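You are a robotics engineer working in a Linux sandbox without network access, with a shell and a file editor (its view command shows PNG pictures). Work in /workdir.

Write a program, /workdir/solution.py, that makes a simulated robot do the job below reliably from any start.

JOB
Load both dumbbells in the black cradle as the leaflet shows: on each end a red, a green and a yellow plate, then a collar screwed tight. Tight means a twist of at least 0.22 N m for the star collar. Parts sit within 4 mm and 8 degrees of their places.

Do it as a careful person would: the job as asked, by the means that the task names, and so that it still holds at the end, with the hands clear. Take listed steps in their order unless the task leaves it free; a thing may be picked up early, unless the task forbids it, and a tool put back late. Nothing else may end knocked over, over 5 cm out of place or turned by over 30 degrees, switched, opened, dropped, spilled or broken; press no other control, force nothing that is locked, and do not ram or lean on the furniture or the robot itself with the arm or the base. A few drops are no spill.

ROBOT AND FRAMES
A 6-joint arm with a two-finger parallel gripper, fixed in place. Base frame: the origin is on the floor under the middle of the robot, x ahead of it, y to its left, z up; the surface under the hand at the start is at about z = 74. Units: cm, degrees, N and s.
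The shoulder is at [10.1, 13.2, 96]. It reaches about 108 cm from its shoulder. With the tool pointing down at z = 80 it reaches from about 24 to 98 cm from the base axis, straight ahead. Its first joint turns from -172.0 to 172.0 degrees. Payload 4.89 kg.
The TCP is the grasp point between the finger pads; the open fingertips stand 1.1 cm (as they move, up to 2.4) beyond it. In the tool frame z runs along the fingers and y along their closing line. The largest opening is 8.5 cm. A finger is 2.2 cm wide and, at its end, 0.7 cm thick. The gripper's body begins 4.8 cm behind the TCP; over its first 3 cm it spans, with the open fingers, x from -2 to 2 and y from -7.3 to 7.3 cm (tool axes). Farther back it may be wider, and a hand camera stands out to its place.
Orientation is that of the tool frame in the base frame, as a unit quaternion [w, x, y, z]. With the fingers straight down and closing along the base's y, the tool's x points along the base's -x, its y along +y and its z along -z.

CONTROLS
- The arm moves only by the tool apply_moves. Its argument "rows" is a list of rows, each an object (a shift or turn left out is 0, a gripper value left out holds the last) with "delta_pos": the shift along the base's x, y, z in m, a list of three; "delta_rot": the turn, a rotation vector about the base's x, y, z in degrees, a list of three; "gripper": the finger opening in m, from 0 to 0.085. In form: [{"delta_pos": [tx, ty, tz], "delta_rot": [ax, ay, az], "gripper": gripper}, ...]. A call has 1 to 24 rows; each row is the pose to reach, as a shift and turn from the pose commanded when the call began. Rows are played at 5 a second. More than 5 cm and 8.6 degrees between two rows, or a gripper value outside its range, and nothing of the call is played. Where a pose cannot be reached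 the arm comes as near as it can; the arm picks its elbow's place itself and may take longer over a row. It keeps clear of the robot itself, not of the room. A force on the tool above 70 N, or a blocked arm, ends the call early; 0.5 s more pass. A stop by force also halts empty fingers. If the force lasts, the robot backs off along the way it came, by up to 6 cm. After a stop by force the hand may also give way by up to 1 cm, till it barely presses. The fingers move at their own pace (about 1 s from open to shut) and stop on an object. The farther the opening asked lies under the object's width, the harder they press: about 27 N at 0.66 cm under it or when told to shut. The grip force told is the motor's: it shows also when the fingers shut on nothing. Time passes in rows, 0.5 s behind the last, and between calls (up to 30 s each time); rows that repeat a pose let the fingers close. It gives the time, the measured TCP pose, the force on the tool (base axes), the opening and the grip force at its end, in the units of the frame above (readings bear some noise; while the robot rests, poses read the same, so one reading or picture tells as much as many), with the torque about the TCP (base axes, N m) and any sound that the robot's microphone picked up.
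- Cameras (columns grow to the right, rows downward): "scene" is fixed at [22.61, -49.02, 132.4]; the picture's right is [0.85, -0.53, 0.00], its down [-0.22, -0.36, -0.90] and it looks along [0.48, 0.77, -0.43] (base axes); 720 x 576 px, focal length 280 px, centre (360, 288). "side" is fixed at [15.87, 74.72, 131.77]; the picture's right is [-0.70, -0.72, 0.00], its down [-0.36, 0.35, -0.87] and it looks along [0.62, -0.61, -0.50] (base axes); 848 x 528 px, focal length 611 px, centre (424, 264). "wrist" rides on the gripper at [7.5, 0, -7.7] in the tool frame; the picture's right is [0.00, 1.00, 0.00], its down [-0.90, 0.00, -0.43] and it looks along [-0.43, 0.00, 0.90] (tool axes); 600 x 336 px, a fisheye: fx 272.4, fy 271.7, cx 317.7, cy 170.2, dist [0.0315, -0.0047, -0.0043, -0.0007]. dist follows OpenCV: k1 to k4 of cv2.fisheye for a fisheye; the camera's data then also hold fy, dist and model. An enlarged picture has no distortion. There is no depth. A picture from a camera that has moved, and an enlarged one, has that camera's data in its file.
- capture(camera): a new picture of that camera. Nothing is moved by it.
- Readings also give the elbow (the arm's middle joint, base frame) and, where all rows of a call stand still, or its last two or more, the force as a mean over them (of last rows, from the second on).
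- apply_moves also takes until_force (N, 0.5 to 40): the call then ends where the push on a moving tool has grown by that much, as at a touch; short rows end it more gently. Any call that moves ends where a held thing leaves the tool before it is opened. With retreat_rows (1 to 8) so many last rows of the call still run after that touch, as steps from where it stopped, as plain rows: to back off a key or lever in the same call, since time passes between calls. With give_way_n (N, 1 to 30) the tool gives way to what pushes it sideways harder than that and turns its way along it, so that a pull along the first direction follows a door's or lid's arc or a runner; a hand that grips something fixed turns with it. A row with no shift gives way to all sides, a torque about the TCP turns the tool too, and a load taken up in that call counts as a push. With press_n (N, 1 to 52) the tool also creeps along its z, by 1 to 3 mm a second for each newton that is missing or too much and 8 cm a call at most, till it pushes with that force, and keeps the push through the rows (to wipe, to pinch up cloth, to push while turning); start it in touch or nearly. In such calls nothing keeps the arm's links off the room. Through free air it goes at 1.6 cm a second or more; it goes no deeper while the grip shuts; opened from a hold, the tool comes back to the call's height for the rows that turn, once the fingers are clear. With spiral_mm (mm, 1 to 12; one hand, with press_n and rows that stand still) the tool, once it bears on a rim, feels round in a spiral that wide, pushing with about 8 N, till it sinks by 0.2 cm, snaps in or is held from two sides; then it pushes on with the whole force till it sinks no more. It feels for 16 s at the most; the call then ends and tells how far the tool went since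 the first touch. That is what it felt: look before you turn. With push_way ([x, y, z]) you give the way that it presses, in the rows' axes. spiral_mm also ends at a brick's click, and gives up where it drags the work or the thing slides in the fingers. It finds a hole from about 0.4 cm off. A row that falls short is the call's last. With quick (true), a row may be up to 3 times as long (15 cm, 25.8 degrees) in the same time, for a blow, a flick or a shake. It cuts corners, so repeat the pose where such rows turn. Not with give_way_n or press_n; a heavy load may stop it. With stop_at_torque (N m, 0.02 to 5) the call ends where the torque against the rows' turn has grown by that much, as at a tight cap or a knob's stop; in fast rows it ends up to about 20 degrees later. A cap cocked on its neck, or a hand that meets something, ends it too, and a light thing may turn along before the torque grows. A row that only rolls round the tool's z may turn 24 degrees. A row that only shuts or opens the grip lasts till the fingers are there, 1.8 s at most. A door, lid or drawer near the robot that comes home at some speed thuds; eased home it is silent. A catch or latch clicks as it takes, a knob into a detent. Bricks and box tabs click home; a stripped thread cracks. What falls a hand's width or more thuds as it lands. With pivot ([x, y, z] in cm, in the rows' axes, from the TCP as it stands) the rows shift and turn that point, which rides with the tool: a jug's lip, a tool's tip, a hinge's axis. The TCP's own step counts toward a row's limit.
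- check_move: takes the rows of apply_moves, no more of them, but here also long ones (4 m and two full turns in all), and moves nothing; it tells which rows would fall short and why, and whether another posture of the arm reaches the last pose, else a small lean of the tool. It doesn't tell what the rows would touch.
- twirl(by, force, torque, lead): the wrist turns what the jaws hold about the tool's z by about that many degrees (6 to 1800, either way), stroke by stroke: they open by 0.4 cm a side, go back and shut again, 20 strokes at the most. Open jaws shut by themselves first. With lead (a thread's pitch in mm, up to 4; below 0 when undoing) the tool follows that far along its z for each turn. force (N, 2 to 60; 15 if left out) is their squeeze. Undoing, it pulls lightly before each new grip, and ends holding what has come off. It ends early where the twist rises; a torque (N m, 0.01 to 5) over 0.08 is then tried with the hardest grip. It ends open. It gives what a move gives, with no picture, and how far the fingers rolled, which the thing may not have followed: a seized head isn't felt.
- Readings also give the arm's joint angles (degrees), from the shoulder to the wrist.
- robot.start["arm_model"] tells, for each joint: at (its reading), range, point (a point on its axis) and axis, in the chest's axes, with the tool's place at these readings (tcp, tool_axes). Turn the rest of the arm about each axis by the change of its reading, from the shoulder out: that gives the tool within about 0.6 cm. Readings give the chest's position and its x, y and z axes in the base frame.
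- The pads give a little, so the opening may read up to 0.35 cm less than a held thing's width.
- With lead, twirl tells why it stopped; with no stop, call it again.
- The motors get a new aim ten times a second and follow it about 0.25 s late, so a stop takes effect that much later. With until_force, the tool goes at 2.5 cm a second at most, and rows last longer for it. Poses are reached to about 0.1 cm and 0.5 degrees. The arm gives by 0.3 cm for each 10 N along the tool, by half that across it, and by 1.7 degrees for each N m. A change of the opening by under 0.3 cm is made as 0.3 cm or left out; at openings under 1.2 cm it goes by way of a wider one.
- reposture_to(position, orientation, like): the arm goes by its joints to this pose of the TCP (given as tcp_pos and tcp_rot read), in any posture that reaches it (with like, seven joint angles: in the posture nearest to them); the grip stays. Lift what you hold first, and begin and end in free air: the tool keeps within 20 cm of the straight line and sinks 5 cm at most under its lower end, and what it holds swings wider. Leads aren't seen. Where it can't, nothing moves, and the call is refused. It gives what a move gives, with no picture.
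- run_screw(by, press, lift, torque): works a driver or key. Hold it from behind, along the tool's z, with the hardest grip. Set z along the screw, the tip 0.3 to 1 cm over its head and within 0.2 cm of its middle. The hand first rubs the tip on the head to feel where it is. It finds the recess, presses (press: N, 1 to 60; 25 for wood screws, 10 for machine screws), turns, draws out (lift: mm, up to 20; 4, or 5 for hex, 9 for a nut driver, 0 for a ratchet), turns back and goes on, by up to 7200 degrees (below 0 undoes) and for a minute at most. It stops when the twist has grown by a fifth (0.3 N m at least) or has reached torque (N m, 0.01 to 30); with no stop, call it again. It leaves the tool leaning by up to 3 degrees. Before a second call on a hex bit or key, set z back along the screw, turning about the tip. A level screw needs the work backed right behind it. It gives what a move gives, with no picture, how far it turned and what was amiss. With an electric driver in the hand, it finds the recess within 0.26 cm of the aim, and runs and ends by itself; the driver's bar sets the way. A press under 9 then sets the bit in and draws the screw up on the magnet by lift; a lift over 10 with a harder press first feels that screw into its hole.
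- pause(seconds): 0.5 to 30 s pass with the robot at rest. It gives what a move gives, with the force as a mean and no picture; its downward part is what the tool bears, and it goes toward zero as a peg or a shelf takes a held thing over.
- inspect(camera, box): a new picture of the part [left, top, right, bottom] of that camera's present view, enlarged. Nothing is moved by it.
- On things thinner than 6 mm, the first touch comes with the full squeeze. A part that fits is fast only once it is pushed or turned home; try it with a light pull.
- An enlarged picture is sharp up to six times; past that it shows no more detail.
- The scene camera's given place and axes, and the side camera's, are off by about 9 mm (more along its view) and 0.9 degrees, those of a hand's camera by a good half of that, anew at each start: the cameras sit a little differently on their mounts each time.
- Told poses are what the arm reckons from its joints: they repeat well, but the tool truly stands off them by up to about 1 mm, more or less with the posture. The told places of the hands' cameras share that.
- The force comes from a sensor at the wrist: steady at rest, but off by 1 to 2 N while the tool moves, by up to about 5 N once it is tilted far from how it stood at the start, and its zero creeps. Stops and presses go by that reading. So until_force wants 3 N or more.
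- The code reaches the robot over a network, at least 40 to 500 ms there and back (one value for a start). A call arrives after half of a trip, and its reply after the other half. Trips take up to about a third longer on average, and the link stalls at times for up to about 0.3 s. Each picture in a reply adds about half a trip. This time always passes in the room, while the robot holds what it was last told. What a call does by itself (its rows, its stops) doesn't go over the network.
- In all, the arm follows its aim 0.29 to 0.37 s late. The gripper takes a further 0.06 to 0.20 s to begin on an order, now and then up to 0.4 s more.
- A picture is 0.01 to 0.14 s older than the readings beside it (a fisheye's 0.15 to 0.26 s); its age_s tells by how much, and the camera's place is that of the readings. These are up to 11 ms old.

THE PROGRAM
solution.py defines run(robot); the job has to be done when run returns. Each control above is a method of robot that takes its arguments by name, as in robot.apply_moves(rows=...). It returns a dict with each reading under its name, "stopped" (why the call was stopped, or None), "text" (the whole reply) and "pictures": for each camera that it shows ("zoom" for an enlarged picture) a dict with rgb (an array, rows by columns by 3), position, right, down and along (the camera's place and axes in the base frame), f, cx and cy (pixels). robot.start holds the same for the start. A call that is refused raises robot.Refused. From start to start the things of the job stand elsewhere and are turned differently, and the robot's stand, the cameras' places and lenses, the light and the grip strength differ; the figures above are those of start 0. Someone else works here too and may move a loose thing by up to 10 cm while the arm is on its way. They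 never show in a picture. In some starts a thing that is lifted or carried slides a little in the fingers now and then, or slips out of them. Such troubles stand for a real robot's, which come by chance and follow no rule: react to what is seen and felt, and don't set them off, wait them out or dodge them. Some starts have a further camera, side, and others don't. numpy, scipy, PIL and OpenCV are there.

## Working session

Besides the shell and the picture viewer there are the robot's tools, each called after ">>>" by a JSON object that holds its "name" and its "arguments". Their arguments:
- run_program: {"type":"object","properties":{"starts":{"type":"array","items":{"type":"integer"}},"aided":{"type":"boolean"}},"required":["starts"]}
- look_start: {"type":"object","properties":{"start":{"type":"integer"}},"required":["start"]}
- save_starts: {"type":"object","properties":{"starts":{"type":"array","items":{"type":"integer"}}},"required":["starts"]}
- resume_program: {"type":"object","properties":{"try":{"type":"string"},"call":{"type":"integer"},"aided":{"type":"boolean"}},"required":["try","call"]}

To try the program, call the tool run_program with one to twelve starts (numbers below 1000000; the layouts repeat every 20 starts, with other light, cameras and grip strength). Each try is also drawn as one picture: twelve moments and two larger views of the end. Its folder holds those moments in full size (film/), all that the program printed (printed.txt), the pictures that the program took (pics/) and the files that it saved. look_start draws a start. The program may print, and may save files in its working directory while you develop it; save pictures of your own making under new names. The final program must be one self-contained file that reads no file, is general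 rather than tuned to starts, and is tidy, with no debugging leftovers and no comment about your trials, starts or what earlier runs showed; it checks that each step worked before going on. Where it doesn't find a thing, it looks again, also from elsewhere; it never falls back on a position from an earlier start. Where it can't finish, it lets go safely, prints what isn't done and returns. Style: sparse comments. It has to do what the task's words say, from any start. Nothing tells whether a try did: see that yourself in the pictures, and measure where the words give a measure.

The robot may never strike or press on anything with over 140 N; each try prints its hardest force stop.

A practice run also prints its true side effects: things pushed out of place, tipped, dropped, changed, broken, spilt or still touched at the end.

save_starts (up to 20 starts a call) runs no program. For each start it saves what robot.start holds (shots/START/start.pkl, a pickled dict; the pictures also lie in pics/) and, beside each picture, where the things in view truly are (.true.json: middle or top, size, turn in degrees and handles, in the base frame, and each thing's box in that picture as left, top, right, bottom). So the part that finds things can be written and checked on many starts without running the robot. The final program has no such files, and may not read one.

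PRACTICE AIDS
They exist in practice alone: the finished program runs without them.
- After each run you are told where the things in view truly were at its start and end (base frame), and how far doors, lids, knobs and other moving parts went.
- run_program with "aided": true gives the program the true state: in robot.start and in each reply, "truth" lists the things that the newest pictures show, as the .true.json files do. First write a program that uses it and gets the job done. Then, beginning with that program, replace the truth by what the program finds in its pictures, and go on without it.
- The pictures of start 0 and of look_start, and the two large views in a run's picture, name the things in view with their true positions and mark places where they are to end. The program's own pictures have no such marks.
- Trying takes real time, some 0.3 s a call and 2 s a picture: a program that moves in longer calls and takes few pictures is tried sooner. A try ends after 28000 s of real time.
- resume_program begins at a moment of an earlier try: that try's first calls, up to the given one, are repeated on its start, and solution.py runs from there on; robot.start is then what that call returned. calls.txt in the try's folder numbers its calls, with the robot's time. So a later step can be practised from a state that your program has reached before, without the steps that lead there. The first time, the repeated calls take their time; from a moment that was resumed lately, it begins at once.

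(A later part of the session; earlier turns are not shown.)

```bash
cd /workdir && cat src/d_find.py src/g_bench.py src/z_run.py
```

```text
# ---------------------------------------------------------------- finding things

def rough_cradle(view):
    """Shift and turn of the cradle's dark base in a view from above."""
    span = np.arange(-24, 24.01, 0.25)
    image = np.minimum(view.read(brightness(view), grid(span, span, 0.6)), 1)
    best = -np.inf, None
    for yaw in np.arange(-12.0, 12.1):
        x, y, _ = (grid(span[32:-32], span[32:-32], 0) @ rot(Z, yaw)).transpose(2, 0, 1)
        edge = np.maximum(abs(x) - 11.5, abs(y) - 6.5)
        template = (abs(edge - 0.6) < 0.6).astype(np.float32) - (abs(edge + 0.6) < 0.6)
        score = cv2.matchTemplate(image, template, cv2.TM_CCOEFF_NORMED)
        i, j = np.unravel_index(score.argmax(), score.shape)
        best = max(best, (score[i, j], (span[i + 64], span[j + 64], 0.0, yaw)))
    return best


def calibrate(views, eye, reaches):
    """Pose of the cradle and mounting error of the wrist camera, from views of the cradle all round."""
    parts, images = cradle_parts(), [brightness(view) for view in views]

    def shape(x):
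        for view in views:
            view.mount(x[4:])
        return placed(parts, x[:3], rot(Z, x[3]))

    spread = [3, 3, 0.15, 3, 0.6, 0.6, 1.2, 0.6, 0.6, 0.6]
    x, found = fit_outline(shape, [0, 0, 0, 0, *eye], spread, views, images, reaches, 0.12)
    return x[:3], x[3], x[4:], found


def warmth(view):
    r, _, b = channels(view.rgb)
    return np.log(r / b)


def table_warmth(view):
    points = grid(np.arange(-24, 0, 0.5), np.arange(-40, 40, 0.5), 0)
    values = view.read(warmth(view), points)[view.inside(view.project(points), 5)]
    return float(np.percentile(values, 60)) + 0.01


def surfaces(view, wood):
    """Maps of bare steel and of the wooden table, told apart by their warmth."""
    r, g, b = channels(view.rgb)
    cold, tint = wood - np.log(r / b), abs(np.log(g * g / r / b))
    plain = ramp(tint, 0.5, 0.3) * (1 - paint(view, view.fingers))
    return ramp(cold, 0.08, 0.22) * plain, ramp(abs(cold), 0.2, 0.08) * plain * ramp(r, 25, 40)


class Plan:
    """Steel and table as a view shows them, laid out flat at one height."""
    cell = 0.25
    xs, ys = np.arange(-42, 36, cell), np.arange(-58, 58, cell)

    def __init__(self, view, wood, z):
        self.steel, self.table = (view.read(m, grid(self.xs, self.ys, z)) for m in surfaces(view, wood))

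    def patch(self, half):
        span = np.arange(-half, half + 0.01, self.cell)
        return grid(span, span, 0)

    @staticmethod
    def mean(image, region):
        return cv2.filter2D(image, -1, region.astype(np.float32) / region.sum(), borderType=cv2.BORDER_CONSTANT)

    def peaks(self, score, least, apart):
        tops = (score >= least) & (score == ndimage.maximum_filter(score, int(apart / self.cell)))
        return [(score[i, j], i, j) for i, j in np.argwhere(tops)]


def spot_collars(view, wood):
    """Collars that lie on the table, as (score, position, yaw): two rings of edges with wood round them."""
    cell = 0.125
    xs, ys, span = np.arange(-30, 30, cell), np.arange(-50, 50, cell), np.arange(-4, 4.01, cell)
    cells = grid(xs, ys, COLLAR_H)
    a, b = edge_field(view.read(view.rgb, cells), 1.0).transpose(2, 0, 1)
    x, y, _ = grid(span, span, 0).transpose(2, 0, 1)
    r, angle = np.hypot(x, y), np.arctan2(x, y)
    score = ramp(Plan.mean(view.read(surfaces(view, wood)[1], cells), abs(r - 3.6) < 0.4), 0.3, 0.6) * (abs(ys) < WORK_Y)
    for radius in (1.38, 2.06):
        ring = (abs(r - radius) < 0.13) / (abs(r - radius) < 0.13).sum()
        along = cv2.filter2D(a, -1, ring * np.cos(2 * angle)) + cv2.filter2D(b, -1, ring * np.sin(2 * angle))
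        score = score * along.clip(0)
    tops = np.argwhere((score > 0.03) & (score == ndimage.maximum_filter(score, 33)))
    tops = sorted(tops, key=lambda top: -score[tuple(top)])[:6]
    fits = [fit_collar(view, vec(xs[i], ys[j], COLLAR_H / 2)) for i, j in tops]
    return [(found, p, yaw) for p, yaw, found in fits if found > 0.38 and abs(p[1]) < WORK_Y]


def spot_bars(view, wood):
    """Likely bars lying on the table, as (score, position, yaw)."""
    plan, yaws, scores = Plan(view, wood, BAR_LYING_Z), np.arange(-90, 90, 4.0), []
    for yaw in yaws:
        x, y, _ = abs(plan.patch(15) @ rot(Z, yaw)).transpose(2, 0, 1)
        score = plan.mean(plan.steel, (x < 0.9) & (y < 12.5)) ** 2
        for side in (-1, 1):
            across = side * (plan.patch(15) @ rot(Z, yaw))[..., 0]
            score *= np.sqrt(plan.mean(plan.table, (across > 1.9) & (across < 3.2) & (y < 12.5)).clip(0))
        scores.append(score * (1 - 0.3 * plan.mean(plan.steel, (x < 0.9) & (y > 13.3) & (y < 14.8))))
    best, which = np.max(scores, 0), np.argmax(scores, 0)
    return [(s, vec(plan.xs[i], plan.ys[j], BAR_LYING_Z), yaws[which[i, j]]) for s, i, j in plan.peaks(best, 0.6, 14)]


def fit_lying(view, wood, parts, p, yaw, reaches, cover=()):
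    """Position, yaw and share found of a steel part on the table."""
    def shape(x):
        return placed(parts, (x[0], x[1], p[2]), rot(Z, x[2]))

    image = ramp(warmth(view), wood - 0.4, wood + 0.03)
    x, found = fit_outline(shape, [p[0], p[1], yaw], [1, 1, 15], [view], [image], reaches, 0.15, cover)
    return vec(x[0], x[1], p[2]), x[2], found


def fit_collar(view, p, R=np.eye(3), spread=(0.4, 0.4, 20)):
    """Centre and turn of a collar whose axis is R's z, and how well its marks lie along edges."""
    marks, free, x = collar_marks(), 1 - paint(view, view.fingers), np.zeros(3)
    scale = 10 * np.linalg.norm(view.project(p + 0.1 * view.axes[0]) - view.project(p))

    def score(tried):
        turns = Rotation.from_rotvec(tried[:, 2:] * Z, degrees=True).as_matrix()
        strokes = (np.einsum('nij,mkj->nmki', turns, marks) + tried[:, None, None] * (1, 1, 0)) @ R.T + p
        du, dv = np.diff(view.project(strokes), axis=2)[:, :, 0].transpose(2, 0, 1)
        a, b = view.read(field, strokes.mean(2)).transpose(2, 0, 1)
        return ((a * (dv * dv - du * du) - 2 * b * du * dv) / (du * du + dv * dv + 1e-12)).mean(1)

    for blur, share in ((0.15, 1), (0.06, 0.25)):
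        field = edge_field(view.rgb, max(0.8, blur * scale)) * free[..., None]
        x, found = search(score, x, share * np.array(spread), 5, 200)
    return p + R @ (x * (1, 1, 0)), x[2], found


def spot_plates(view, plate, side):
    """Likely places of plates of one colour in a rack, as (score, position)."""
    image, body, scores = colour_map(view.rgb, plate.colour), plate_part(plate), []
    ys = side * np.arange(RACK_Y[0] - 2, RACK_Y[1] + 2.1, 0.25)
    arc = np.radians(np.arange(-75, 30, 5.0))
    rim = np.c_[np.sin(arc), 0 * arc, np.cos(arc)] * plate.radius + (RACK_X, 0, RACK_FLOOR + plate.radius)
    seen = view.read(image, rim + ys[:, None, None] * Y).mean(1)
    for y in ys:
        mask = paint(view, [body + (RACK_X, y, RACK_FLOOR + plate.radius)])
        border = cv2.dilate(mask, np.ones((7, 7), np.uint8)) - mask
        scores.append(cv2.mean(image, mask)[0] - cv2.mean(image, border)[0])
    scores = np.array(scores) * seen
    tops = (scores > 0.35) & (scores == ndimage.maximum_filter(scores, 23))
    return [(s, vec(RACK_X, y, RACK_FLOOR + plate.radius)) for s, y in zip(scores[tops], ys[tops])]


def spot_on_bar(view, plate, x, side):
    """The place along a bar's end where a plate's colour shows most."""
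    arc, ys = np.radians(np.arange(-60, 40, 4.0)), side * np.arange(6, 14, 0.1)
    rim = np.c_[np.sin(arc), 0 * arc, np.cos(arc)] * plate.radius + (x, 0, AXIS_Z - 0.1)
    seen = view.read(colour_map(view.rgb, plate.colour), rim + ys[:, None, None] * Y).mean(1)
    return vec(x, ys[ndimage.uniform_filter1d(seen, int(plate.thick * 10) | 1).argmax()], AXIS_Z - 0.1)


def fit_plate(views, plate, p, R, spread, reaches, cover=()):
    """Centre, axes and share found of a plate whose axis is near R's y."""
    body, images = plate_part(plate), [-plate_shade(view, plate) for view in views]

    def axes(x):
        return R @ rot(X, x[3]) @ rot(Z, x[4])

    x, found = fit_outline(lambda x: placed([body], x[:3], axes(x)), [*p, 0, 0], spread, views, images, reaches,
                           0.15, cover)
    return x[:3], axes(x), found


def unexplained(view, plate, known):
    """Where a view shows a plate's colour, but for the plates that are known."""
    taken = cv2.dilate(paint(view, known), np.ones((5, 5), np.uint8))
    return colour_map(view.rgb, plate.colour) * (1 - taken)


def spot_strays(views, plate, known):
    """Places where the views agree on a patch of a plate's colour that no known plate accounts for."""
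    xs, ys, heights, scores = np.arange(-28, 26, 0.5), np.arange(-54, 50, 0.5), (1, 3.5, 6), []
    images = [unexplained(view, plate, known) for view in views]
    for z in heights:
        cells = grid(xs, ys, z)
        votes = [np.sqrt(cv2.blur(view.read(image, cells), (9, 9)).clip(0)) for view, image in zip(views, images)]
        scores.append(np.sort(votes, 0)[-3:].mean(0))
    best, which = np.max(scores, 0), np.argmax(scores, 0)
    tops = np.argwhere((best > 0.25) & (best == ndimage.maximum_filter(best, 13)))
    return [(best[i, j], vec(xs[i], ys[j], heights[which[i, j]])) for i, j in tops if ys[j] > -WORK_Y]


def pose_stray(views, plate, place, known, others):
    """Rough centre and axes of a plate near a place: the pose whose rays cover most colour and least else."""
    origins, rays, weights = [], [], []
    for view in views:
        image = unexplained(view, plate, known)
        weight = image - (1 - image) * (1 - paint(view, [*known, *others, *view.fingers])) * 0.6
        across = view.axes[:2]
        points = grid(*[np.arange(-10, 10.1, 0.5)] * 2, 0)[..., :2] @ across + place
        seen = view.read(weight.astype(np.float32), points).ravel()
        way = points.reshape(-1, 3)[abs(seen) > 0.05] - view.place
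        rays.append(way / np.linalg.norm(way, axis=1)[:, None])
        origins.append(np.tile(view.place, (len(way), 1)))
        weights.append(seen[abs(seen) > 0.05])
    origins, rays, weights = (np.concatenate(a).astype(np.float32) for a in (origins, rays, weights))

    def score(tried):
        centre = tried[:, :3].astype(np.float32)
        axis = (tried[:, 3:] / np.linalg.norm(tried[:, 3:], axis=1)[:, None]).astype(np.float32)
        height, slope = axis @ origins.T - (axis * centre).sum(1)[:, None], axis @ rays.T + 1e-6
        ahead = (origins * rays).sum(1) - centre @ rays.T
        apart = (origins ** 2).sum(1) - 2 * centre @ origins.T + (centre ** 2).sum(1)[:, None]
        half = plate.thick / 2 / abs(slope)
        t = np.clip((height * slope - ahead) / (1.001 - slope ** 2), -height / slope - half, -height / slope + half)
        inside = apart + 2 * t * ahead + t * t - (height + t * slope) ** 2 < plate.radius ** 2
        lowest = centre[:, 2] - plate.radius * np.hypot(*axis[:, :2].T) - plate.thick / 2 * abs(axis[:, 2])
        return inside @ weights + 100 * np.minimum(lowest + 0.2, 0)

    axes = [unit(vec(i, j, k)) for i in (-1, 0, 1) for j in (-1, 0, 1) for k in (0, 1) if (k, j, i) > (0, 0, 0)]
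    x, _ = max((search(score, [*place, *axis], [1.5, 1.5, 1.5, 0.25, 0.25, 0.25], 7, 120) for axis in axes),
               key=lambda result: result[1])
    return x[:3], Rotation.align_vectors([x[3:]], [Y])[0].as_matrix()


def plate_shade(view, plate):
    r, g, b = np.log(channels(view.rgb))
    if plate.colour == 'red':
        return ramp(r - g, 0.15, 1.1)
    if plate.colour == 'green':
        return ramp(g - r, -0.05, 0.7)
    return ramp(g - b, 0.2, 1.2) * ramp(g - r, -0.7, -0.4)


def find_leaflet(view, wood):
    """Middle of the foot of the leaflet's board behind the cradle, and its yaw."""
    plan, best = Plan(view, wood, 0), (-1, None, None)
    allowed = (plan.xs[:, None] > 11) & (abs(plan.ys) < 20)
    for yaw in np.arange(-30, 31, 2.0):
        x, y, _ = (plan.patch(21) @ rot(Z, yaw)).transpose(2, 0, 1)
        front, board = ((side * x > 0.1) & (side * x < 1.3) & (abs(y) < 21) for side in (-1, 1))
        score = (plan.mean(plan.table, front) - plan.mean(plan.table, board)) * allowed
        i, j = np.unravel_index(score.argmax(), score.shape)
        if score[i, j] > best[0]:
            best = score[i, j], vec(plan.xs[i], plan.ys[j], 0), yaw
    return best


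def find_table_edge(view, wood):
    """The table's front edge, as its x at y = 0 and its slope."""
    xs, ys = np.arange(-32, -14, 0.05), np.arange(-36, 20, 1.0)
    table = ndimage.uniform_filter1d(view.read(surfaces(view, wood)[1], grid(xs, ys, 0)), 21, 0)
    edge = xs[(table > 0.5).argmax(0)] + 0.15
    slope, x, *_ = stats.theilslopes(edge, ys, method='joint')
    return x, slope


# ---------------------------------------------------------------- what stands where

def look_pose(target, distance, yaw, tilt):
    R = hand(yaw, CAMERA_TILT - 11 - tilt)
    return target + distance * rot(Z, yaw) @ rot(Y, -tilt) @ Z - R @ CAMERA_AT, R


def distinct(spotted, apart):
    """The best of (score, position, ...) items that lie close together, best first."""
    kept = []
    for item in sorted(spotted, key=lambda item: -item[0]):
        if all(np.linalg.norm(item[1] - other[1]) > apart for other in kept):
            kept.append(item)
    return kept


class Bench:
    """Looks at the bench and keeps track of the parts."""
    PLACES = [(-3, -30), (10, 0), (-14, 0), (-3, 30), (-16, 30), (-16, -30), (16, -30), (0, -14), (0, 14), (16, 30)]

    def __init__(self, arm):
        self.arm, self.wood, self.leaflet, self.edge, self.free = arm, None, None, None, None
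        self.lying_bars, self.lying_collars, self.racked, self.doubted, self.strays = [], [], [], [], []
        self.cradled, self.loaded, self.collared = {}, {end: {} for end in ENDS}, []

    def look(self, target, distance, yaw=0, tilt=15, box=None):
        for more, share in product(range(0, 41, 8), (1, 0.6, 0.3)):
            p, R = look_pose(vec(*target), distance, yaw * share, tilt + more)
            if self.arm.joints(p, R) is not None:
                self.arm.travel(p, R, 8.5, min(SAFE_Z, p[2]), rest=2)
                return self.arm.view(box)
        raise Trouble('a place is out of sight')

    def rebase(self, views, shift, yaw):
        self.arm.use_frame(self.arm.frame.moved(shift, yaw))
        for view in views:
            view.rebase(shift, yaw)
            view.mount(self.arm.eye)

    def refine(self, views, reaches):
        shift, yaw, self.arm.eye, found = calibrate(views, self.arm.eye, reaches)
        self.rebase(views, shift, yaw)
        note('calibrated', self.arm.frame.origin, self.arm.frame.yaw, self.arm.eye, found)  #dbg
        if found < 0.6:
            raise Trouble('the cradle was not made out')

    def locate(self, pictures):
        """Sets the bench frame and the camera's mounting, and takes stock."""
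        arm = self.arm
        score, frame = find_bench(pictures)
        if score < 0.004:
            raise Trouble('the cradle and its racks were not seen')
        arm.use_frame(frame)
        views = [self.look((0, 0, 0), 45, box=WIDE_ZOOM)]
        x, y, z, yaw = rough_cradle(views[0])[1]
        self.rebase(views, (x, y, z), yaw)
        for yaw, tilt in ((90, 40), (70, 10), (0, 45), (-70, 10), (-90, 40)):
            views.append(self.look((0, 0, 5), 33, yaw, tilt, WIDE_ZOOM))
        self.refine(views, (36, 28, 20, 14, 9, 6, 4, 3, 2))
        wide = []
        for x, y in self.PLACES[:4]:
            wide.append(self.look((x, y, 0), 39))
            if y == 0:
                views.append(arm.view(WIDE_ZOOM))
        self.refine(views + wide, (5, 4, 3, 2, 2))
        self.wood = table_warmth(wide[2])
        self.edge = find_table_edge(wide[2], self.wood)
        score, foot, yaw = find_leaflet(wide[1], self.wood)
        self.leaflet = (foot, yaw) if score > 0.5 else (vec(15, 0, 0), 0)
        note('edge, leaflet', self.edge, self.leaflet)  #dbg
        self.survey(wide)

    def look_round(self):
        """Wrist pictures from high over the table, to either side and ahead."""
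        arm, pictures = self.arm, []
        arm.use_frame(Frame())
        arm.eye = np.zeros(6)
        for yaw in (-30, 30, 0):
            arm.travel(rot(Z, yaw) @ vec(58, 0, 40), hand(yaw), 8.5, rest=2)
            pictures.append(arm.robot.capture(camera='wrist')['pictures']['wrist'])
        return pictures

    def survey(self, views=()):
        """Takes stock of all parts, looking from more places while some are missing."""
        for x in (BAR_X, -BAR_X):
            if x not in self.cradled:
                self.check_bar(x)
        for side in (1, -1) if len(self.cradled) == 2 else ():
            self.check_stacks(side)
        views = list(views) or [self.look((x, y, 0), 39) for x, y in self.PLACES[:4]]
        self.racked = [(plate, p) for view, side in ((views[0], -1), (views[3], 1))
                       for plate in PLATES for _, p in spot_plates(view, plate, side)
                       if all(np.linalg.norm(p - place) > 1.5 for place in self.doubted)]
        self.strays, self.doubted, bars, collars, examined = [], [], [], [], []
        want_bars, want_collars = 2 - len(self.cradled), 4 - len(self.collared)
        for k, (x, y) in enumerate(self.PLACES):
            if k >= len(views):
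                views.append(self.look((x, y, 0), 39))
            collars = distinct(collars + spot_collars(views[k], self.wood), 4)[:want_collars]
            bars = distinct(bars + spot_bars(views[k], self.wood), 10)[:want_bars] if want_bars else []
            if k >= 3:
                self.find_strays(views, examined)
                sure = sum(score > 0.45 for score, _, _ in collars)
                if len(bars) == want_bars and sure == want_collars and not any(map(self.missing, PLATES)):
                    break
        self.lying_bars = [(p, yaw) for _, p, yaw in bars]
        self.lying_collars = [p for _, p, _ in collars]
        self.free = np.max([Plan(view, self.wood, 0).table for view in views], 0)
        note('racks', [(a.colour[0], p[1]) for a, p in self.racked])  #dbg
        note('stock', bars, collars)  #dbg

    def plates(self):
        """Every plate that is accounted for, as (plate, centre, axes)."""
        loaded = [(plate, vec(x, side * out, AXIS_Z - 0.1)) for (x, side), stack in self.loaded.items()
                  for plate, out in stack.items()]
        return [(plate, p, np.eye(3)) for plate, p in loaded + self.racked] + self.strays

    def missing(self, plate):
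        return sum(kind == plate for kind, _, _ in self.plates()) < len(ENDS)

    def plate_parts(self, kinds=PLATES):
        return [plate_part(plate, 24) @ axes.T + p for plate, p, axes in self.plates() if plate in kinds]

    def fixtures(self, bars):
        racks = [box((RACK_X, side * 30.5, 1.5), (8, 26.6, 3)) for side in (-1, 1)]
        return cradle_parts() + racks + [part for x in bars for part in placed(bar_parts(), (x, 0, AXIS_Z))]

    def find_strays(self, views, examined):
        for plate in filter(self.missing, PLATES):
            for score, place in distinct(spot_strays(views, plate, self.plate_parts([plate])), 5)[:3]:
                note('stray?', plate, score, place)  #dbg
                if self.missing(plate) and all(np.linalg.norm(place - p) > 3 for p in examined):
                    examined.append(place)
                    self.examine(plate, place)

    def examine(self, plate, place):
        """Looks at a place from three sides, and notes the plate that lies, leans or stands there."""
        views = [self.look((*place[:2], 3), 36, yaw, tilt, WIDE_ZOOM) for yaw, tilt in ((70, 38), (0, 10), (-70, 38))]
        cover = self.plate_parts() + self.fixtures(self.cradled)
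        p, axes = pose_stray(views, plate, place, self.plate_parts([plate]), cover)
        p, axes, found = fit_plate(views, plate, p, axes, [1, 1, 1, 8, 8], (12, 8, 5, 3, 2), self.plate_parts([plate]))
        note('examined', plate, p, axes[:, 1], found)  #dbg
        if found > 0.4 and p[1] > -WORK_Y:
            self.strays.append((plate, p, axes))

    def table(self):
        x, slope = self.edge
        return np.array([(front, y, z) for y in (-90, 90) for front in (x + slope * y, 60) for z in (-3.5, 0)])

    def room(self, without=None, finished=False, more=()):
        """The obstacles of now or of the time when the collars go on, but for the thing at one place."""
        def other(p):
            return without is None or np.linalg.norm(p - without) > 1

        foot, yaw = self.leaflet
        board = np.array([(x, y, z) for x, z in ((0, 0), (13.5, 27), (20, 0)) for y in (-22, 22)])
        parts = self.fixtures((BAR_X, -BAR_X) if finished else self.cradled) + placed([board], foot, rot(Z, yaw))
        parts += [box((0, -WORK_Y - 17, 2.5), (46, 30, 5)), *more]
        parts += [collar_part() @ rot(X, 90) + p for p in self.lying_collars if other(p)]
        for x, side in ENDS if finished else self.collared:
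            parts.append(collar_part() + (x, side * COLLAR_SEAT, AXIS_Z))
        if finished:
            parts += [plate_part(plate, 16) + (x, side * plate.seat, AXIS_Z) for x, side in ENDS for plate in PLATES]
        else:
            parts += [plate_part(plate, 16) @ axes.T + p for plate, p, axes in self.plates() if other(p)]
            parts += [part for p, yaw in self.lying_bars if other(p) for part in placed(bar_parts(), p, rot(Z, yaw))]
        return Room(self.arm, parts, self.table())

    def free_spots(self):
        """Bare places on the front of the table, the roomiest first."""
        room = ndimage.distance_transform_edt(self.free > 0.5) * Plan.cell
        spots = [(min(room[i, j], 7.5) - 0.02 * abs(y) - 0.1 * abs(x + 16), vec(x, y, COLLAR_H / 2))
                 for i, x in list(enumerate(Plan.xs))[::4] for j, y in list(enumerate(Plan.ys))[::4]
                 if x < 0 and abs(y) < 40 and room[i, j] > 4.5
                 and all(np.hypot(x - p[0], y - p[1]) > 9 for p in self.lying_collars)]
        return [p for _, p in distinct(spots, 3)]

    def refind_collar(self, k):
        """Looks for collar k round its last place; gives its position and yaw."""
        old, others = self.lying_collars[k], self.lying_collars[:k] + self.lying_collars[k + 1:]
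        for yaw in (0, 60 * np.sign(old[1])):
            seen = spot_collars(self.look(old, 30, -yaw, 8 + abs(yaw) / 4), self.wood)
            note('collar', seen)  #dbg
            seen = [(found - np.linalg.norm(p - old) / 100, p, yaw) for found, p, yaw in seen
                    if np.linalg.norm(p - old) < 14 and all(np.linalg.norm(p - other) > 3 for other in others)]
            if seen:
                _, self.lying_collars[k], yaw = distinct(seen, 3)[0]
                return self.lying_collars[k], yaw
        raise Trouble('a collar is not where it was')

    def refind_bar(self):
        """Looks for the next bar round its last place; gives its position and yaw."""
        old, yaw = self.lying_bars[0]
        view = self.look(old, 30, wrap(yaw, 180))
        for _, p, yaw in distinct(spot_bars(view, self.wood), 10):
            if np.linalg.norm(p - old) < 14:
                p, yaw, found = fit_lying(view, self.wood, bar_shine(), p, yaw, (7, 5, 3, 2, 2))
                note('bar', p, yaw, found)  #dbg
                if found > 0.5:
                    self.lying_bars[0] = p, yaw
                    return p, yaw
        raise Trouble('a bar is not where it was')

    def check_bar(self, x):
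        """Notes whether a bar lies in the cradle at x, and how far along it lies off its place."""
        view, best = self.look((x, 0, AXIS_Z), 22, tilt=8), 0.45
        self.cradled.pop(x, None)
        for y in (0, 0.8, -0.8, 1.6, -1.6, 2.4, -2.4):
            p, yaw, found = fit_lying(view, self.wood, bar_shine(), vec(x, y, AXIS_Z), 0, (7, 5, 3, 2), cradle_parts())
            if found > best and abs(p[0] - x) < 0.6 and abs(yaw) < 3:
                best, self.cradled[x] = found, p[1]
            note('cradled', x, p, yaw, found)  #dbg

    def check_stacks(self, side):
        """Notes which plates sit on the bars' ends of one side, and how far out."""
        view = self.look((0, side * 9.5, AXIS_Z), 30, tilt=12, box=WIDE_ZOOM)
        for x in (BAR_X, -BAR_X):
            before, self.loaded[x, side] = self.loaded[x, side], {}
            for plate in PLATES:
                p = spot_on_bar(view, plate, x, side)
                p, _, found = fit_plate([view], plate, p, np.eye(3), [0.3, 0.5, 0.1, 2, 2], (8, 5, 3, 2))
                note('stack', x, side, plate.colour, p, found)  #dbg
                if found < (0.35 if plate in before else 0.55):
                    break
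                self.loaded[x, side][plate] = side * p[1]


def run(robot):
    robot = SPY.attach(robot)  #dbg
    job = Job(robot)
    try:
        job.work(list(robot.start['pictures'].values()))
    except Trouble as trouble:
        job.let_go()
        print(f'Not done: {job.undone()}; {trouble}.')
    else:
        print('Both dumbbells are loaded and their collars are tight.')
    SPY.finish(job)  #dbg
```

```bash
cd /workdir && cat dev/dbg.py dev/ex11.py dev/lib.py build.sh dev/ed.py; ls runs | tail -30
```

```text
import pickle as _pk, time as _time, traceback as _tb
class Spy:
    def attach(s, robot):
        s.r=robot; s.start=robot.start; s.Refused=robot.Refused; s.n=0; s.last=robot.start; s.tag=''; s.calls=0; s.log=open('log.txt','w'); s.truth=None; s.rep=open('replies.txt','w'); s.pos={}
        _pk.dump(robot.start,open('start.pkl','wb')); return s
    def finish(s, job):
        note('END')
    def __getattr__(s,name):
        f=getattr(s.r,name)
        def g(**kw):
            r=f(**kw); s.calls+=1
            if r.get('pictures') and name in('capture','inspect'):
                d={k:v for k,v in r.items() if k!='text'}; d['state']={k:v for k,v in s.last.items() if k not in('pictures','text','arm_model')}; d['kw']=kw; d['call']=s.calls
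                fr=[x for x in _tb.walk_stack(__import__("sys")._getframe())]; d['tag']='/'.join(x[0].f_code.co_name for x in fr[:5] if x[0].f_code.co_name not in('view','g','look'))
                arm=[x[0].f_locals['self'] for x in fr if type(x[0].f_locals.get('self')).__name__=='Arm']
                if arm: d['cal']=(arm[0].frame.origin,arm[0].frame.yaw,arm[0].eye)
                d['pictures']={k:dict(v,rgb=cv2.imencode('.png',v['rgb'])[1]) for k,v in r['pictures'].items()}
                _pk.dump(d,open('shot_%03d.pkl'%s.n,'wb')); note('   shot',s.n,d['tag']); s.n+=1
            if 'truth' in r:
                s.truth=r['truth']
            print(s.calls,name,{k:(len(v) if k=='rows' else v) for k,v in kw.items()},'t',r.get('clock'),'p',r.get('tcp_pos'),'F',r.get('wrist_force'),r.get('mean force'),'T',r.get('ft_torque'),'w',r.get('gripper_width'),'|',r.get('stopped'),'|',r.get('sound'),file=s.rep,flush=True)
            if 'truth' in r and 'tcp_pos' in r:
                near=sorted((np.linalg.norm(np.subtract(t['centre'],r['tcp_pos'])),k) for k,t in enumerate(r['truth']) if any(w in t['name'] for w in('plate','collar','bar')))
                if near and near[0][0]<25: t=r['truth'][near[0][1]]; print('      near',t['name'],t['centre'],t['yaw'],t['tilt'],file=s.rep,flush=True)
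            if 'tcp_pos' in r: s.last=r
            st=r.get('stopped')
            if (st and 'until_force' not in kw) or r.get('sound') or (st and 'left' in st): note('   !!',st,'| sound:',r.get('sound'))
            return r
        return g
SPY=Spy()
def _f(v):
    if isinstance(v,(float,np.floating)): return '%.2f'%v
    if isinstance(v,np.ndarray): return '['+' '.join('%.2f'%x for x in v.ravel())+']'
    if isinstance(v,(list,tuple)): return '('+' '.join(_f(x) for x in v)+')'
    if isinstance(v,Plate): return v.colour
    return str(v)
def note(*a,truth=None):
    s=' '.join(_f(v) for v in a)
    if truth and SPY.truth:
        arm,name=truth
        T=[(np.linalg.norm(arm.frame.local(t['centre'])-arm.at),k) for k,t in enumerate(SPY.truth) if name in t['name']]
        if T and min(T)[0]<12:
            t=SPY.truth[min(T)[1]]; c=arm.frame.local(t['centre'])
            s+=' T bench %s tool %s yaw %s tilt %s'%(_f(c),_f((c-arm.at)@arm.axes),t['yaw'],t['tilt'])
    print('%4d %6.1f'%(SPY.calls,SPY.last.get('clock',0)),s,file=SPY.log,flush=True)
def chaos(job, rng, kinds, chance):
    arm=job.arm; play=arm.play; close=job.close; st={'fuse':None}
    def close2(widths):
        close(widths)
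        kind='plate' if widths[1]<2 else 'bar' if widths==BAR_WIDTHS else 'collar' if widths==COLLAR_WIDTHS else 'wall'
        st['fuse']=None
        if kind in kinds and rng.random()<chance and not st.get('last'):
            st['fuse']=rng.integers(4,24 if kind=='plate' else 45); st['aside']=rng.random()<0.4
        st['last']=st['fuse'] is not None or (st.get('last') and kind=='wall')
    def play2(poses,**o):
        if job.taken is None or o: st['fuse']=None
        if st['fuse'] is not None:
            if st['fuse']<len(poses):
                k=st['fuse']; st['fuse']=None
                if st['aside']:
                    play(poses); arm.rise(24); arm.go(vec(rng.uniform(-12,-6),np.sign(arm.p[1])*rng.uniform(20,33),arm.p[2])); arm.go(arm.p-(arm.p[2]-12)*Z,rot(X,rng.choice([-20,20]))@arm.R); arm.grip(arm.opening+1.5)
                else:
                    play(poses[:k]+[(p,R,arm.opening+1) for p,R,_ in poses[k:k+3]])
                arm.read(arm.robot.pause(seconds=2)); arm.grip(0); note('CHAOS drop',arm.p,st['aside']); arm.fault='dropped on purpose'; arm.sync(); return False
            st['fuse']-=len(poses)
        return play(poses,**o)
    arm.play=play2; job.close=close2
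def run(robot):
    robot = SPY.attach(robot)
    job = Job(robot)
    seed=int(np.asarray(robot.start['pictures']['wrist']['rgb']).sum())
    chaos(job,np.random.default_rng(seed),CHAOS[0],CHAOS[1])
    if CHAOS[2]:
        def stop(end): raise KeyboardInterrupt
        job.mount_collar=stop
    try:
        job.work(list(robot.start['pictures'].values()))
    except Trouble as trouble:
        job.let_go()
        print(f'Not done: {job.undone()}; {trouble}.')
    except KeyboardInterrupt: print('plates done')
    else:
        print('Both dumbbells are loaded and their collars are tight.')
    SPY.finish(job)
CHAOS=(('plate',),0.4,True)
import glob,json,pickle,sys,time,os
for _f in sorted(glob.glob('/workdir/src/[a-y]_*.py')): exec(compile(open(_f).read(),_f,'exec'))
np.set_printoptions(precision=2,suppress=True,linewidth=170)
def true_frame(i):
    T={}
    for f in glob.glob(f'/workdir/shots/{i%20}/pics/*.true.json'):
        for t in json.load(open(f))['things']: T[(t['name'],tuple(t['centre']))]=t
    P=np.array([t['centre'][:2] for t in T.values() if 'plate' in t['name']])
    m=P.mean(0); u=np.linalg.svd(P-m)[2][0]; u*=np.sign(u[1]); yaw=np.degrees(np.arctan2(-u[0],u[1]))
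    return Frame([*(m-7.5*np.array([u[1],-u[0]])),74],yaw), list(T.values())
def mont(out,ims,cols,sc=1):
    ims=[cv2.resize(np.ascontiguousarray(i if i.ndim==3 else np.dstack([i]*3)),None,fx=sc,fy=sc,interpolation=cv2.INTER_AREA if sc<1 else cv2.INTER_CUBIC) for i in ims]
    ims=[i if i.dtype==np.uint8 else np.clip(i*255,0,255).astype(np.uint8) for i in ims]
    h=max(i.shape[0] for i in ims); w=max(i.shape[1] for i in ims); rows=-(-len(ims)//cols)
    M=np.zeros((rows*h,cols*w,3),np.uint8)
    for k,i in enumerate(ims): M[k//cols*h:k//cols*h+i.shape[0],k%cols*w:k%cols*w+i.shape[1]]=i
    cv2.imwrite(out,M[...,::-1])
def load(run):
    out=[]
    for f in sorted(glob.glob(f'/workdir/runs/{run}/shot_*.pkl')):
        d=pickle.load(open(f,'rb'))
        for v in d['pictures'].values(): v['rgb']=cv2.imdecode(v['rgb'],1)
        d['pic']=list(d['pictures'].values())[0]; d['zoom']='zoom' in d['pictures']; out.append(d)
    return out
SURVEY=[1,2,3,5,6,8,9,10,11,12,14,15]
def tool(s,F):
    w,x,y,z=s['state']['tcp_rot']
    return F.local(s['state']['tcp_pos']),F.R.T@Rotation.from_quat([x,y,z,w]).as_matrix()
def view(s,F,eye=np.zeros(6)):
    p,R=tool(s,F)
    return View(s['pic'],F,eye,placed(finger_parts(s['state']['gripper_width']),p,R))
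def draw(v,parts,cover=(),col=(255,0,255),img=None,sc=1):
    img=cv2.resize(v.rgb,None,fx=sc,fy=sc,interpolation=cv2.INTER_CUBIC) if img is None else img
    for p in outline(v,parts,cover,gap=3/sc)[4]:
        q=np.round((p+.5)*sc-.5).astype(int); img[q[1],q[0]]=col
    return img
def note(*a): pass
class Fake:
    def __init__(s,i): s.start=pickle.load(open(f'/workdir/shots/{i}/start.pkl','rb'))
def shot(run,n):
    d=pickle.load(open(f'/workdir/runs/{run}/shot_{n:03d}.pkl','rb'))
    for v in d['pictures'].values(): v['rgb']=cv2.imdecode(v['rgb'],1)
    if 'cal' not in d:
        l=[l for l in open(f'/workdir/runs/{run}/log.txt') if 'calibrated' in l][-1].replace('[','').replace(']','').split()[3:]; l=np.array(l,float); d['cal']=(l[:3],l[3],l[4:10])
    d['pic']=list(d['pictures'].values())[0]; F=Frame(*d['cal'][:2]); d['F']=F; d['view']=view(d,F,d['cal'][2]); d['at'],d['axes']=tool(d,F); return d
def shots(run,tag):
    return [int(l.split()[3]) for l in open(f'/workdir/runs/{run}/log.txt') if ' shot ' in l and tag in l]
def wood_of(run): return table_warmth(shot(run,10)['view'])
#!/bin/bash
cd /workdir
if [ "$1" = final ]; then cat src/*.py | grep -v '#dbg$' > solution.py; else cat src/[a-y]_*.py dev/dbg.py ${2:-src/z_run.py} > solution.py; fi
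python3 -m py_compile solution.py && wc -l solution.py
def sub(p,a,b):
    p='/workdir/src/'+p; s=open(p).read(); assert s.count(a)>=1,(p,a); open(p,'w').write(s.replace(a,b))
def between(p,a,b,new):
    p='/workdir/src/'+p; s=open(p).read(); i=s.index(a); j=s.index(b,i) if b else len(s); open(p,'w').write(s[:i]+new+s[j:])
011_start3
011_start5
011_start6
011_start8
011_start9
012_start5
012_start9
013_start5
013_start9
014_start9
015_start0
015_start13
015_start16
015_start17
015_start4
015_start5
015_start6
015_start7
016_start6
017_start16
017_start3
017_start4
017_start7
018_start13
018_start17
018_start4
018_start5
018_start6
018_start7
018_start9
```

```bash
cd /workdir && grep -v "shot\|cradled\|racks\| stack" runs/018_start9/log.txt | grep -n "" | sed -n '55,150p' | cut -c1-200
```

```text
55: 181  390.1 take -0.05 1.39 [-0.03 -0.30 0.89]
56: 185  398.1 plate in hand [0.81 0.05 5.08] [0.89 0.00 5.11] [-0.41 -0.00 -0.04] 0.97 [-0.25 -0.36 -7.08] T bench [-7.11 -15.23 10.48] tool [1.05 -0.12 5.07] yaw -93.0 tilt 89
57: 188  406.1 feel_in 0 0 1.07 1.81 1.45 [1.64 -2.02 -5.80]
58: 191  414.1 home 7.89 7.74 [1.93 -9.91 -5.89] T bench [-7.30 -7.93 10.48] tool [1.13 -0.06 5.09] yaw -76.0 tilt 89
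59: 194  420.1 STEP settle (red -1)
60: 197  423.5 STEP load_plate (green (7.00 1))
61: 197  423.5 plate plan [7.50 28.25 5.55] (0.50 12)
62: 199  427.8 racked [7.50 28.25 5.55] [7.53 28.33 5.55] [0.27 0.00 -0.20] 0.76
63: 203  436.8 take 0.48 1.27 [-0.55 -0.62 0.68]
64: 207  443.9 plate in hand [0.69 0.09 4.63] [0.81 0.00 4.71] [-0.29 -0.00 0.05] 0.88 [-0.60 -0.09 -4.55] T bench [6.83 15.06 10.48] tool [0.97 -0.08 4.68] yaw -94.0 tilt 89
65: 214  457.7 feel_in 0 0 -0.13 1.85 1.45 [-0.20 0.28 -4.12]
66: 215  460.7 home 1.03 11.06 [1.81 1.31 -4.38] T bench [6.72 10.86 10.48] tool [1.03 -0.10 4.61] yaw -82.0 tilt 90
67: 217  464.8 STEP load_plate (green (-7.00 1))
68: 217  464.8 plate plan [7.50 41.75 5.55] (0.50 27)
69: 219  468.2 racked [7.50 41.75 5.55] [7.48 41.60 5.55] [0.72 0.00 -0.33] 0.60
70: 223  477.1 take -0.63 1.27 [-0.66 -1.57 1.02]
71: 227  485.3 plate in hand [1.57 0.09 4.34] [1.77 0.00 4.37] [-0.42 0.00 0.10] 0.95 [-0.39 0.08 -4.24] T bench [-7.07 15.07 10.48] tool [1.85 -0.10 4.33] yaw -103.0 tilt 90
72: 232  495.7 feel_in 0 0 5.78 1.40 1.45 [1.31 6.28 -3.39]
73: 236  503.9 feel_in 0.20 0 3.89 1.37 1.45 [0.04 3.29 -5.37]
74: 241  513.4 feel_in 0.20 60 3.95 1.27 1.45 [0.11 3.25 -2.87]
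75: 246  522.8 feel_in 0.20 120 6.00 1.22 1.45 [0.96 5.80 -2.65]
76: 251  532.3 feel_in 0.20 180 4.32 1.27 1.45 [-0.56 3.92 -2.56]
77: 256  542.2 feel_in 0.20 240 3.92 1.44 1.45 [-0.78 4.02 -2.23]
78: 259  549.8 feel_in 0.20 300 0.63 1.91 1.45 [-0.52 0.33 -3.46]
79: 260  552.5 home 0.29 10.98 [-0.58 0.62 -3.88] T bench [-7.18 10.77 10.48] tool [1.94 -0.11 4.28] yaw -81.0 tilt 89
80: 262  556.7 STEP settle (green 1)
81: 270  575.0 touched (-7.00 1) 8.70 7.89 9.15 [1.28 7.58 0.06]
82: 277  590.9 touched (7.00 1) 8.70 8.00 9.60 [1.39 7.49 2.11]
83: 278  592.9 STEP settle (green 1)
84: 281  599.1 STEP load_plate (green (7.00 -1))
85: 281  599.1 plate plan [7.50 -23.75 5.55] (0.50 12)
86: 283  603.3 racked [7.50 -23.75 5.55] [7.47 -23.90 5.55] [-0.24 0.00 0.11] 0.75
87: 287  612.1 take 0.15 1.27 [-0.46 0.04 0.82]
88: 291  618.9 plate in hand [0.67 0.06 4.74] [0.81 0.00 4.71] [-0.23 0.00 0.07] 0.89 [-0.01 0.39 -4.52] T bench [6.89 -15.24 10.48] tool [0.97 -0.06 4.71] yaw -95.0 tilt 90
89: 298  632.8 feel_in 0 0 1.51 1.82 1.45 [2.17 -1.88 -3.82]
90: 299  635.9 home -0.28 10.99 [2.93 -1.60 -5.40] T bench [6.70 -11.14 10.48] tool [1.01 -0.13 4.69] yaw -71.0 tilt 90
91: 301  640.1 STEP load_plate (green (-7.00 -1))
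92: 301  640.1 plate plan [7.50 -37.50 5.55] (0.50 12)
93: 303  643.3 racked [7.50 -37.50 5.55] [7.48 -37.22 5.55] [-0.29 -0.00 -0.17] 0.67
94: 307  652.1 take 0.26 1.27 [-0.57 -0.38 0.37]
95: 311  660.1 plate in hand [0.67 0.08 4.74] [0.81 0.00 4.71] [-0.23 0.00 0.09] 0.88 [-0.31 -0.07 -4.91] T bench [-7.21 -15.23 10.48] tool [1.07 -0.09 4.68] yaw -29.0 tilt 90
96: 320  676.2 feel_in 0 0 4.99 0.93 1.45 [2.13 -4.94 -4.15]
97: 325  684.8 feel_in 0.20 0 4.96 0.73 1.45 [1.09 -4.46 -3.69]
98: 332  696.4 feel_in 0.20 60 5.44 0.66 1.45 [1.34 -4.64 -3.70]
99: 336  703.3 feel_in 0.20 120 4.00 0.62 1.45 [0.55 -3.30 -4.20]
100: 341  712.1 feel_in 0.20 180 5.39 0.84 1.45 [1.28 -4.39 -6.28]
101: 346  721.1 feel_in 0.20 240 4.02 0.96 1.45 [-0.22 -3.52 -6.30]
102: 351  730.0 feel_in 0.20 300 4.63 0.92 1.45 [0.95 -4.03 -3.77]
103: 355  737.1 feel_in 0.40 15 4.44 0.53 1.45 [-1.10 -4.24 -4.34]
104: 360  745.5 feel_in 0.40 45 4.40 0.54 1.45 [0.22 -4.70 -4.41]
105: 367  757.1 feel_in 0.40 75 6.95 0.59 1.45 [-0.56 -6.45 -4.39]
106: 371  764.0 feel_in 0.40 105 3.95 0.56 1.45 [-0.79 -4.05 -6.14]
107: 377  774.0 feel_in 0.40 135 5.17 0.62 1.45 [0.78 -5.47 -4.56]
108: 381  780.8 feel_in 0.40 165 4.20 0.58 1.45 [-1.63 -3.50 -5.72]
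109: 386  789.5 feel_in 0.40 195 4.37 0.71 1.45 [-0.61 -3.87 -6.55]
110: 393  801.5 feel_in 0.40 225 6.12 0.90 1.45 [-0.51 -5.72 -6.97]
111: 397  809.0 feel_in 0.40 255 4.14 0.94 1.45 [-1.57 -3.64 -6.52]
112: 403  819.7 feel_in 0.40 285 4.93 0.92 1.45 [-2.29 -4.53 -3.26]
113: 407  827.0 feel_in 0.40 315 4.67 0.83 1.45 [-1.03 -4.07 -4.02]
114: 413  836.9 feel_in 0.40 345 5.24 0.63 1.45 [1.14 -4.54 -3.73]
115: 415  839.6 TROUBLE the bore was not found by feel
116: 422  853.2 set down [7.30 -37.22 10.33] 4.35 [-0.01 -0.02 2.43]
117: 438  882.6 stock () ((0.79 [-14.83 -15.02 0.90] -1.21) (0.76 [-17.26 7.30 0.90] 10.34) (0.69 [-9.97 14.98 0.90] -30.86) (0.63 [-22.10 -22.47 0.90] 9.55))
118: 438  882.6 STEP load_plate (green (-7.00 -1))
119: 438  882.6 plate plan [7.50 -37.50 5.55] (0.50 12)
120: 440  891.6 racked [7.50 -37.50 5.55] [7.42 -37.28 5.55] [-0.06 -0.00 -0.17] 0.60
121: 444  900.7 take -0.09 1.32 [-0.18 0.23 0.29]
122: 448  908.7 plate in hand [0.57 0.05 4.75] [0.81 0.00 4.71] [-0.02 0.00 0.03] 0.88 [-0.45 0.03 -5.16] T bench [-7.11 -15.13 10.48] tool [0.93 -0.03 4.70] yaw -3.0 tilt 90
123: 453  918.4 feel_in 0 0 4.92 1.04 1.45 [0.98 -4.97 -4.89]
124: 459  928.7 feel_in 0.20 0 5.06 0.86 1.45 [1.04 -4.16 -4.35]
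125: 464  937.7 feel_in 0.20 60 4.38 0.91 1.45 [1.57 -4.18 -4.11]
126: 470  948.1 feel_in 0.20 120 5.82 0.90 1.45 [1.87 -5.12 -6.68]
127: 475  957.3 feel_in 0.20 180 5.05 1.06 1.45 [1.95 -5.15 -6.82]
128: 478  964.9 feel_in 0.20 240 0.12 1.90 1.45 [-0.27 0.08 -4.91]
129: 479  967.9 home 0.02 10.99 [-0.20 0.06 -5.51] T bench [-7.20 -11.23 10.48] tool [0.92 -0.09 4.76] yaw -83.0 tilt 90
130: 481  972.0 STEP settle (green -1)
131: 489  989.5 touched (-7.00 -1) 8.70 7.74 9.81 [-0.05 -6.35 -1.12]
132: 497 1006.7 touched (7.00 -1) 8.70 9.52 9.40 [0.63 -8.11 -1.35]
133: 498 1008.8 STEP settle (green -1)
134: 501 1015.0 STEP load_plate (yellow (7.00 1))
135: 501 1015.0 plate plan [7.50 23.75 4.55] (0.49 12)
136: 504 1020.2 racked [7.50 23.75 4.55] [7.49 23.83 4.55] [-0.32 0.00 0.65] 0.62
137: 508 1029.1 take 0.29 1.13 [-0.52 0.35 0.07]
138: 512 1035.9 plate in hand [0.64 0.04 4.08] [0.69 0.00 4.13] [-0.11 0.00 -0.10] 0.93 [-0.38 0.32 -2.71] T bench [6.93 14.96 10.48] tool [0.80 -0.08 4.16] yaw -110.0 tilt 90
139: 518 1048.4 feel_in 0 0 1.51 1.84 1.45 [-1.64 1.87 -0.53]
140: 519 1050.5 home 0.74 11.89 [-1.04 2.61 -0.26] T bench [6.82 11.76 10.38] tool [0.79 -0.10 4.17] yaw 107.0 tilt 90
141: 521 1054.4 STEP load_plate (yellow (-7.00 1))
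142: 521 1054.4 plate plan [7.50 32.75 4.55] (0.46 17)
143: 524 1058.5 racked [7.50 32.75 4.55] [7.44 32.65 4.55] [-0.14 0.00 0.52] 0.65
144: 528 1067.3 take 0.02 1.13 [-0.46 0.23 0.32]
145: 532 1075.3 plate in hand [0.81 0.09 3.90] [0.96 0.00 4.06] [-0.40 0.00 0.03] 0.93 [-0.39 0.49 -2.27] T bench [-7.07 14.87 10.48] tool [1.06 -0.11 4.02] yaw -101.0 tilt 89
146: 540 1090.2 feel_in 0 0 1.50 1.86 1.45 [-0.24 2.31 -0.45]
147: 541 1092.3 home -0.58 11.96 [-0.66 1.73 -0.62] T bench [-7.17 11.87 10.38] tool [1.01 -0.04 3.99] yaw -106.0 tilt 90
148: 543 1096.4 STEP settle (yellow 1)
149: 549 1111.0 touched (-7.00 1) 9.80 10.69 10.29 [0.00 10.69 1.47]
150: 557 1127.7 touched (7.00 1) 9.80 10.38 10.71 [1.11 9.68 0.87]
```

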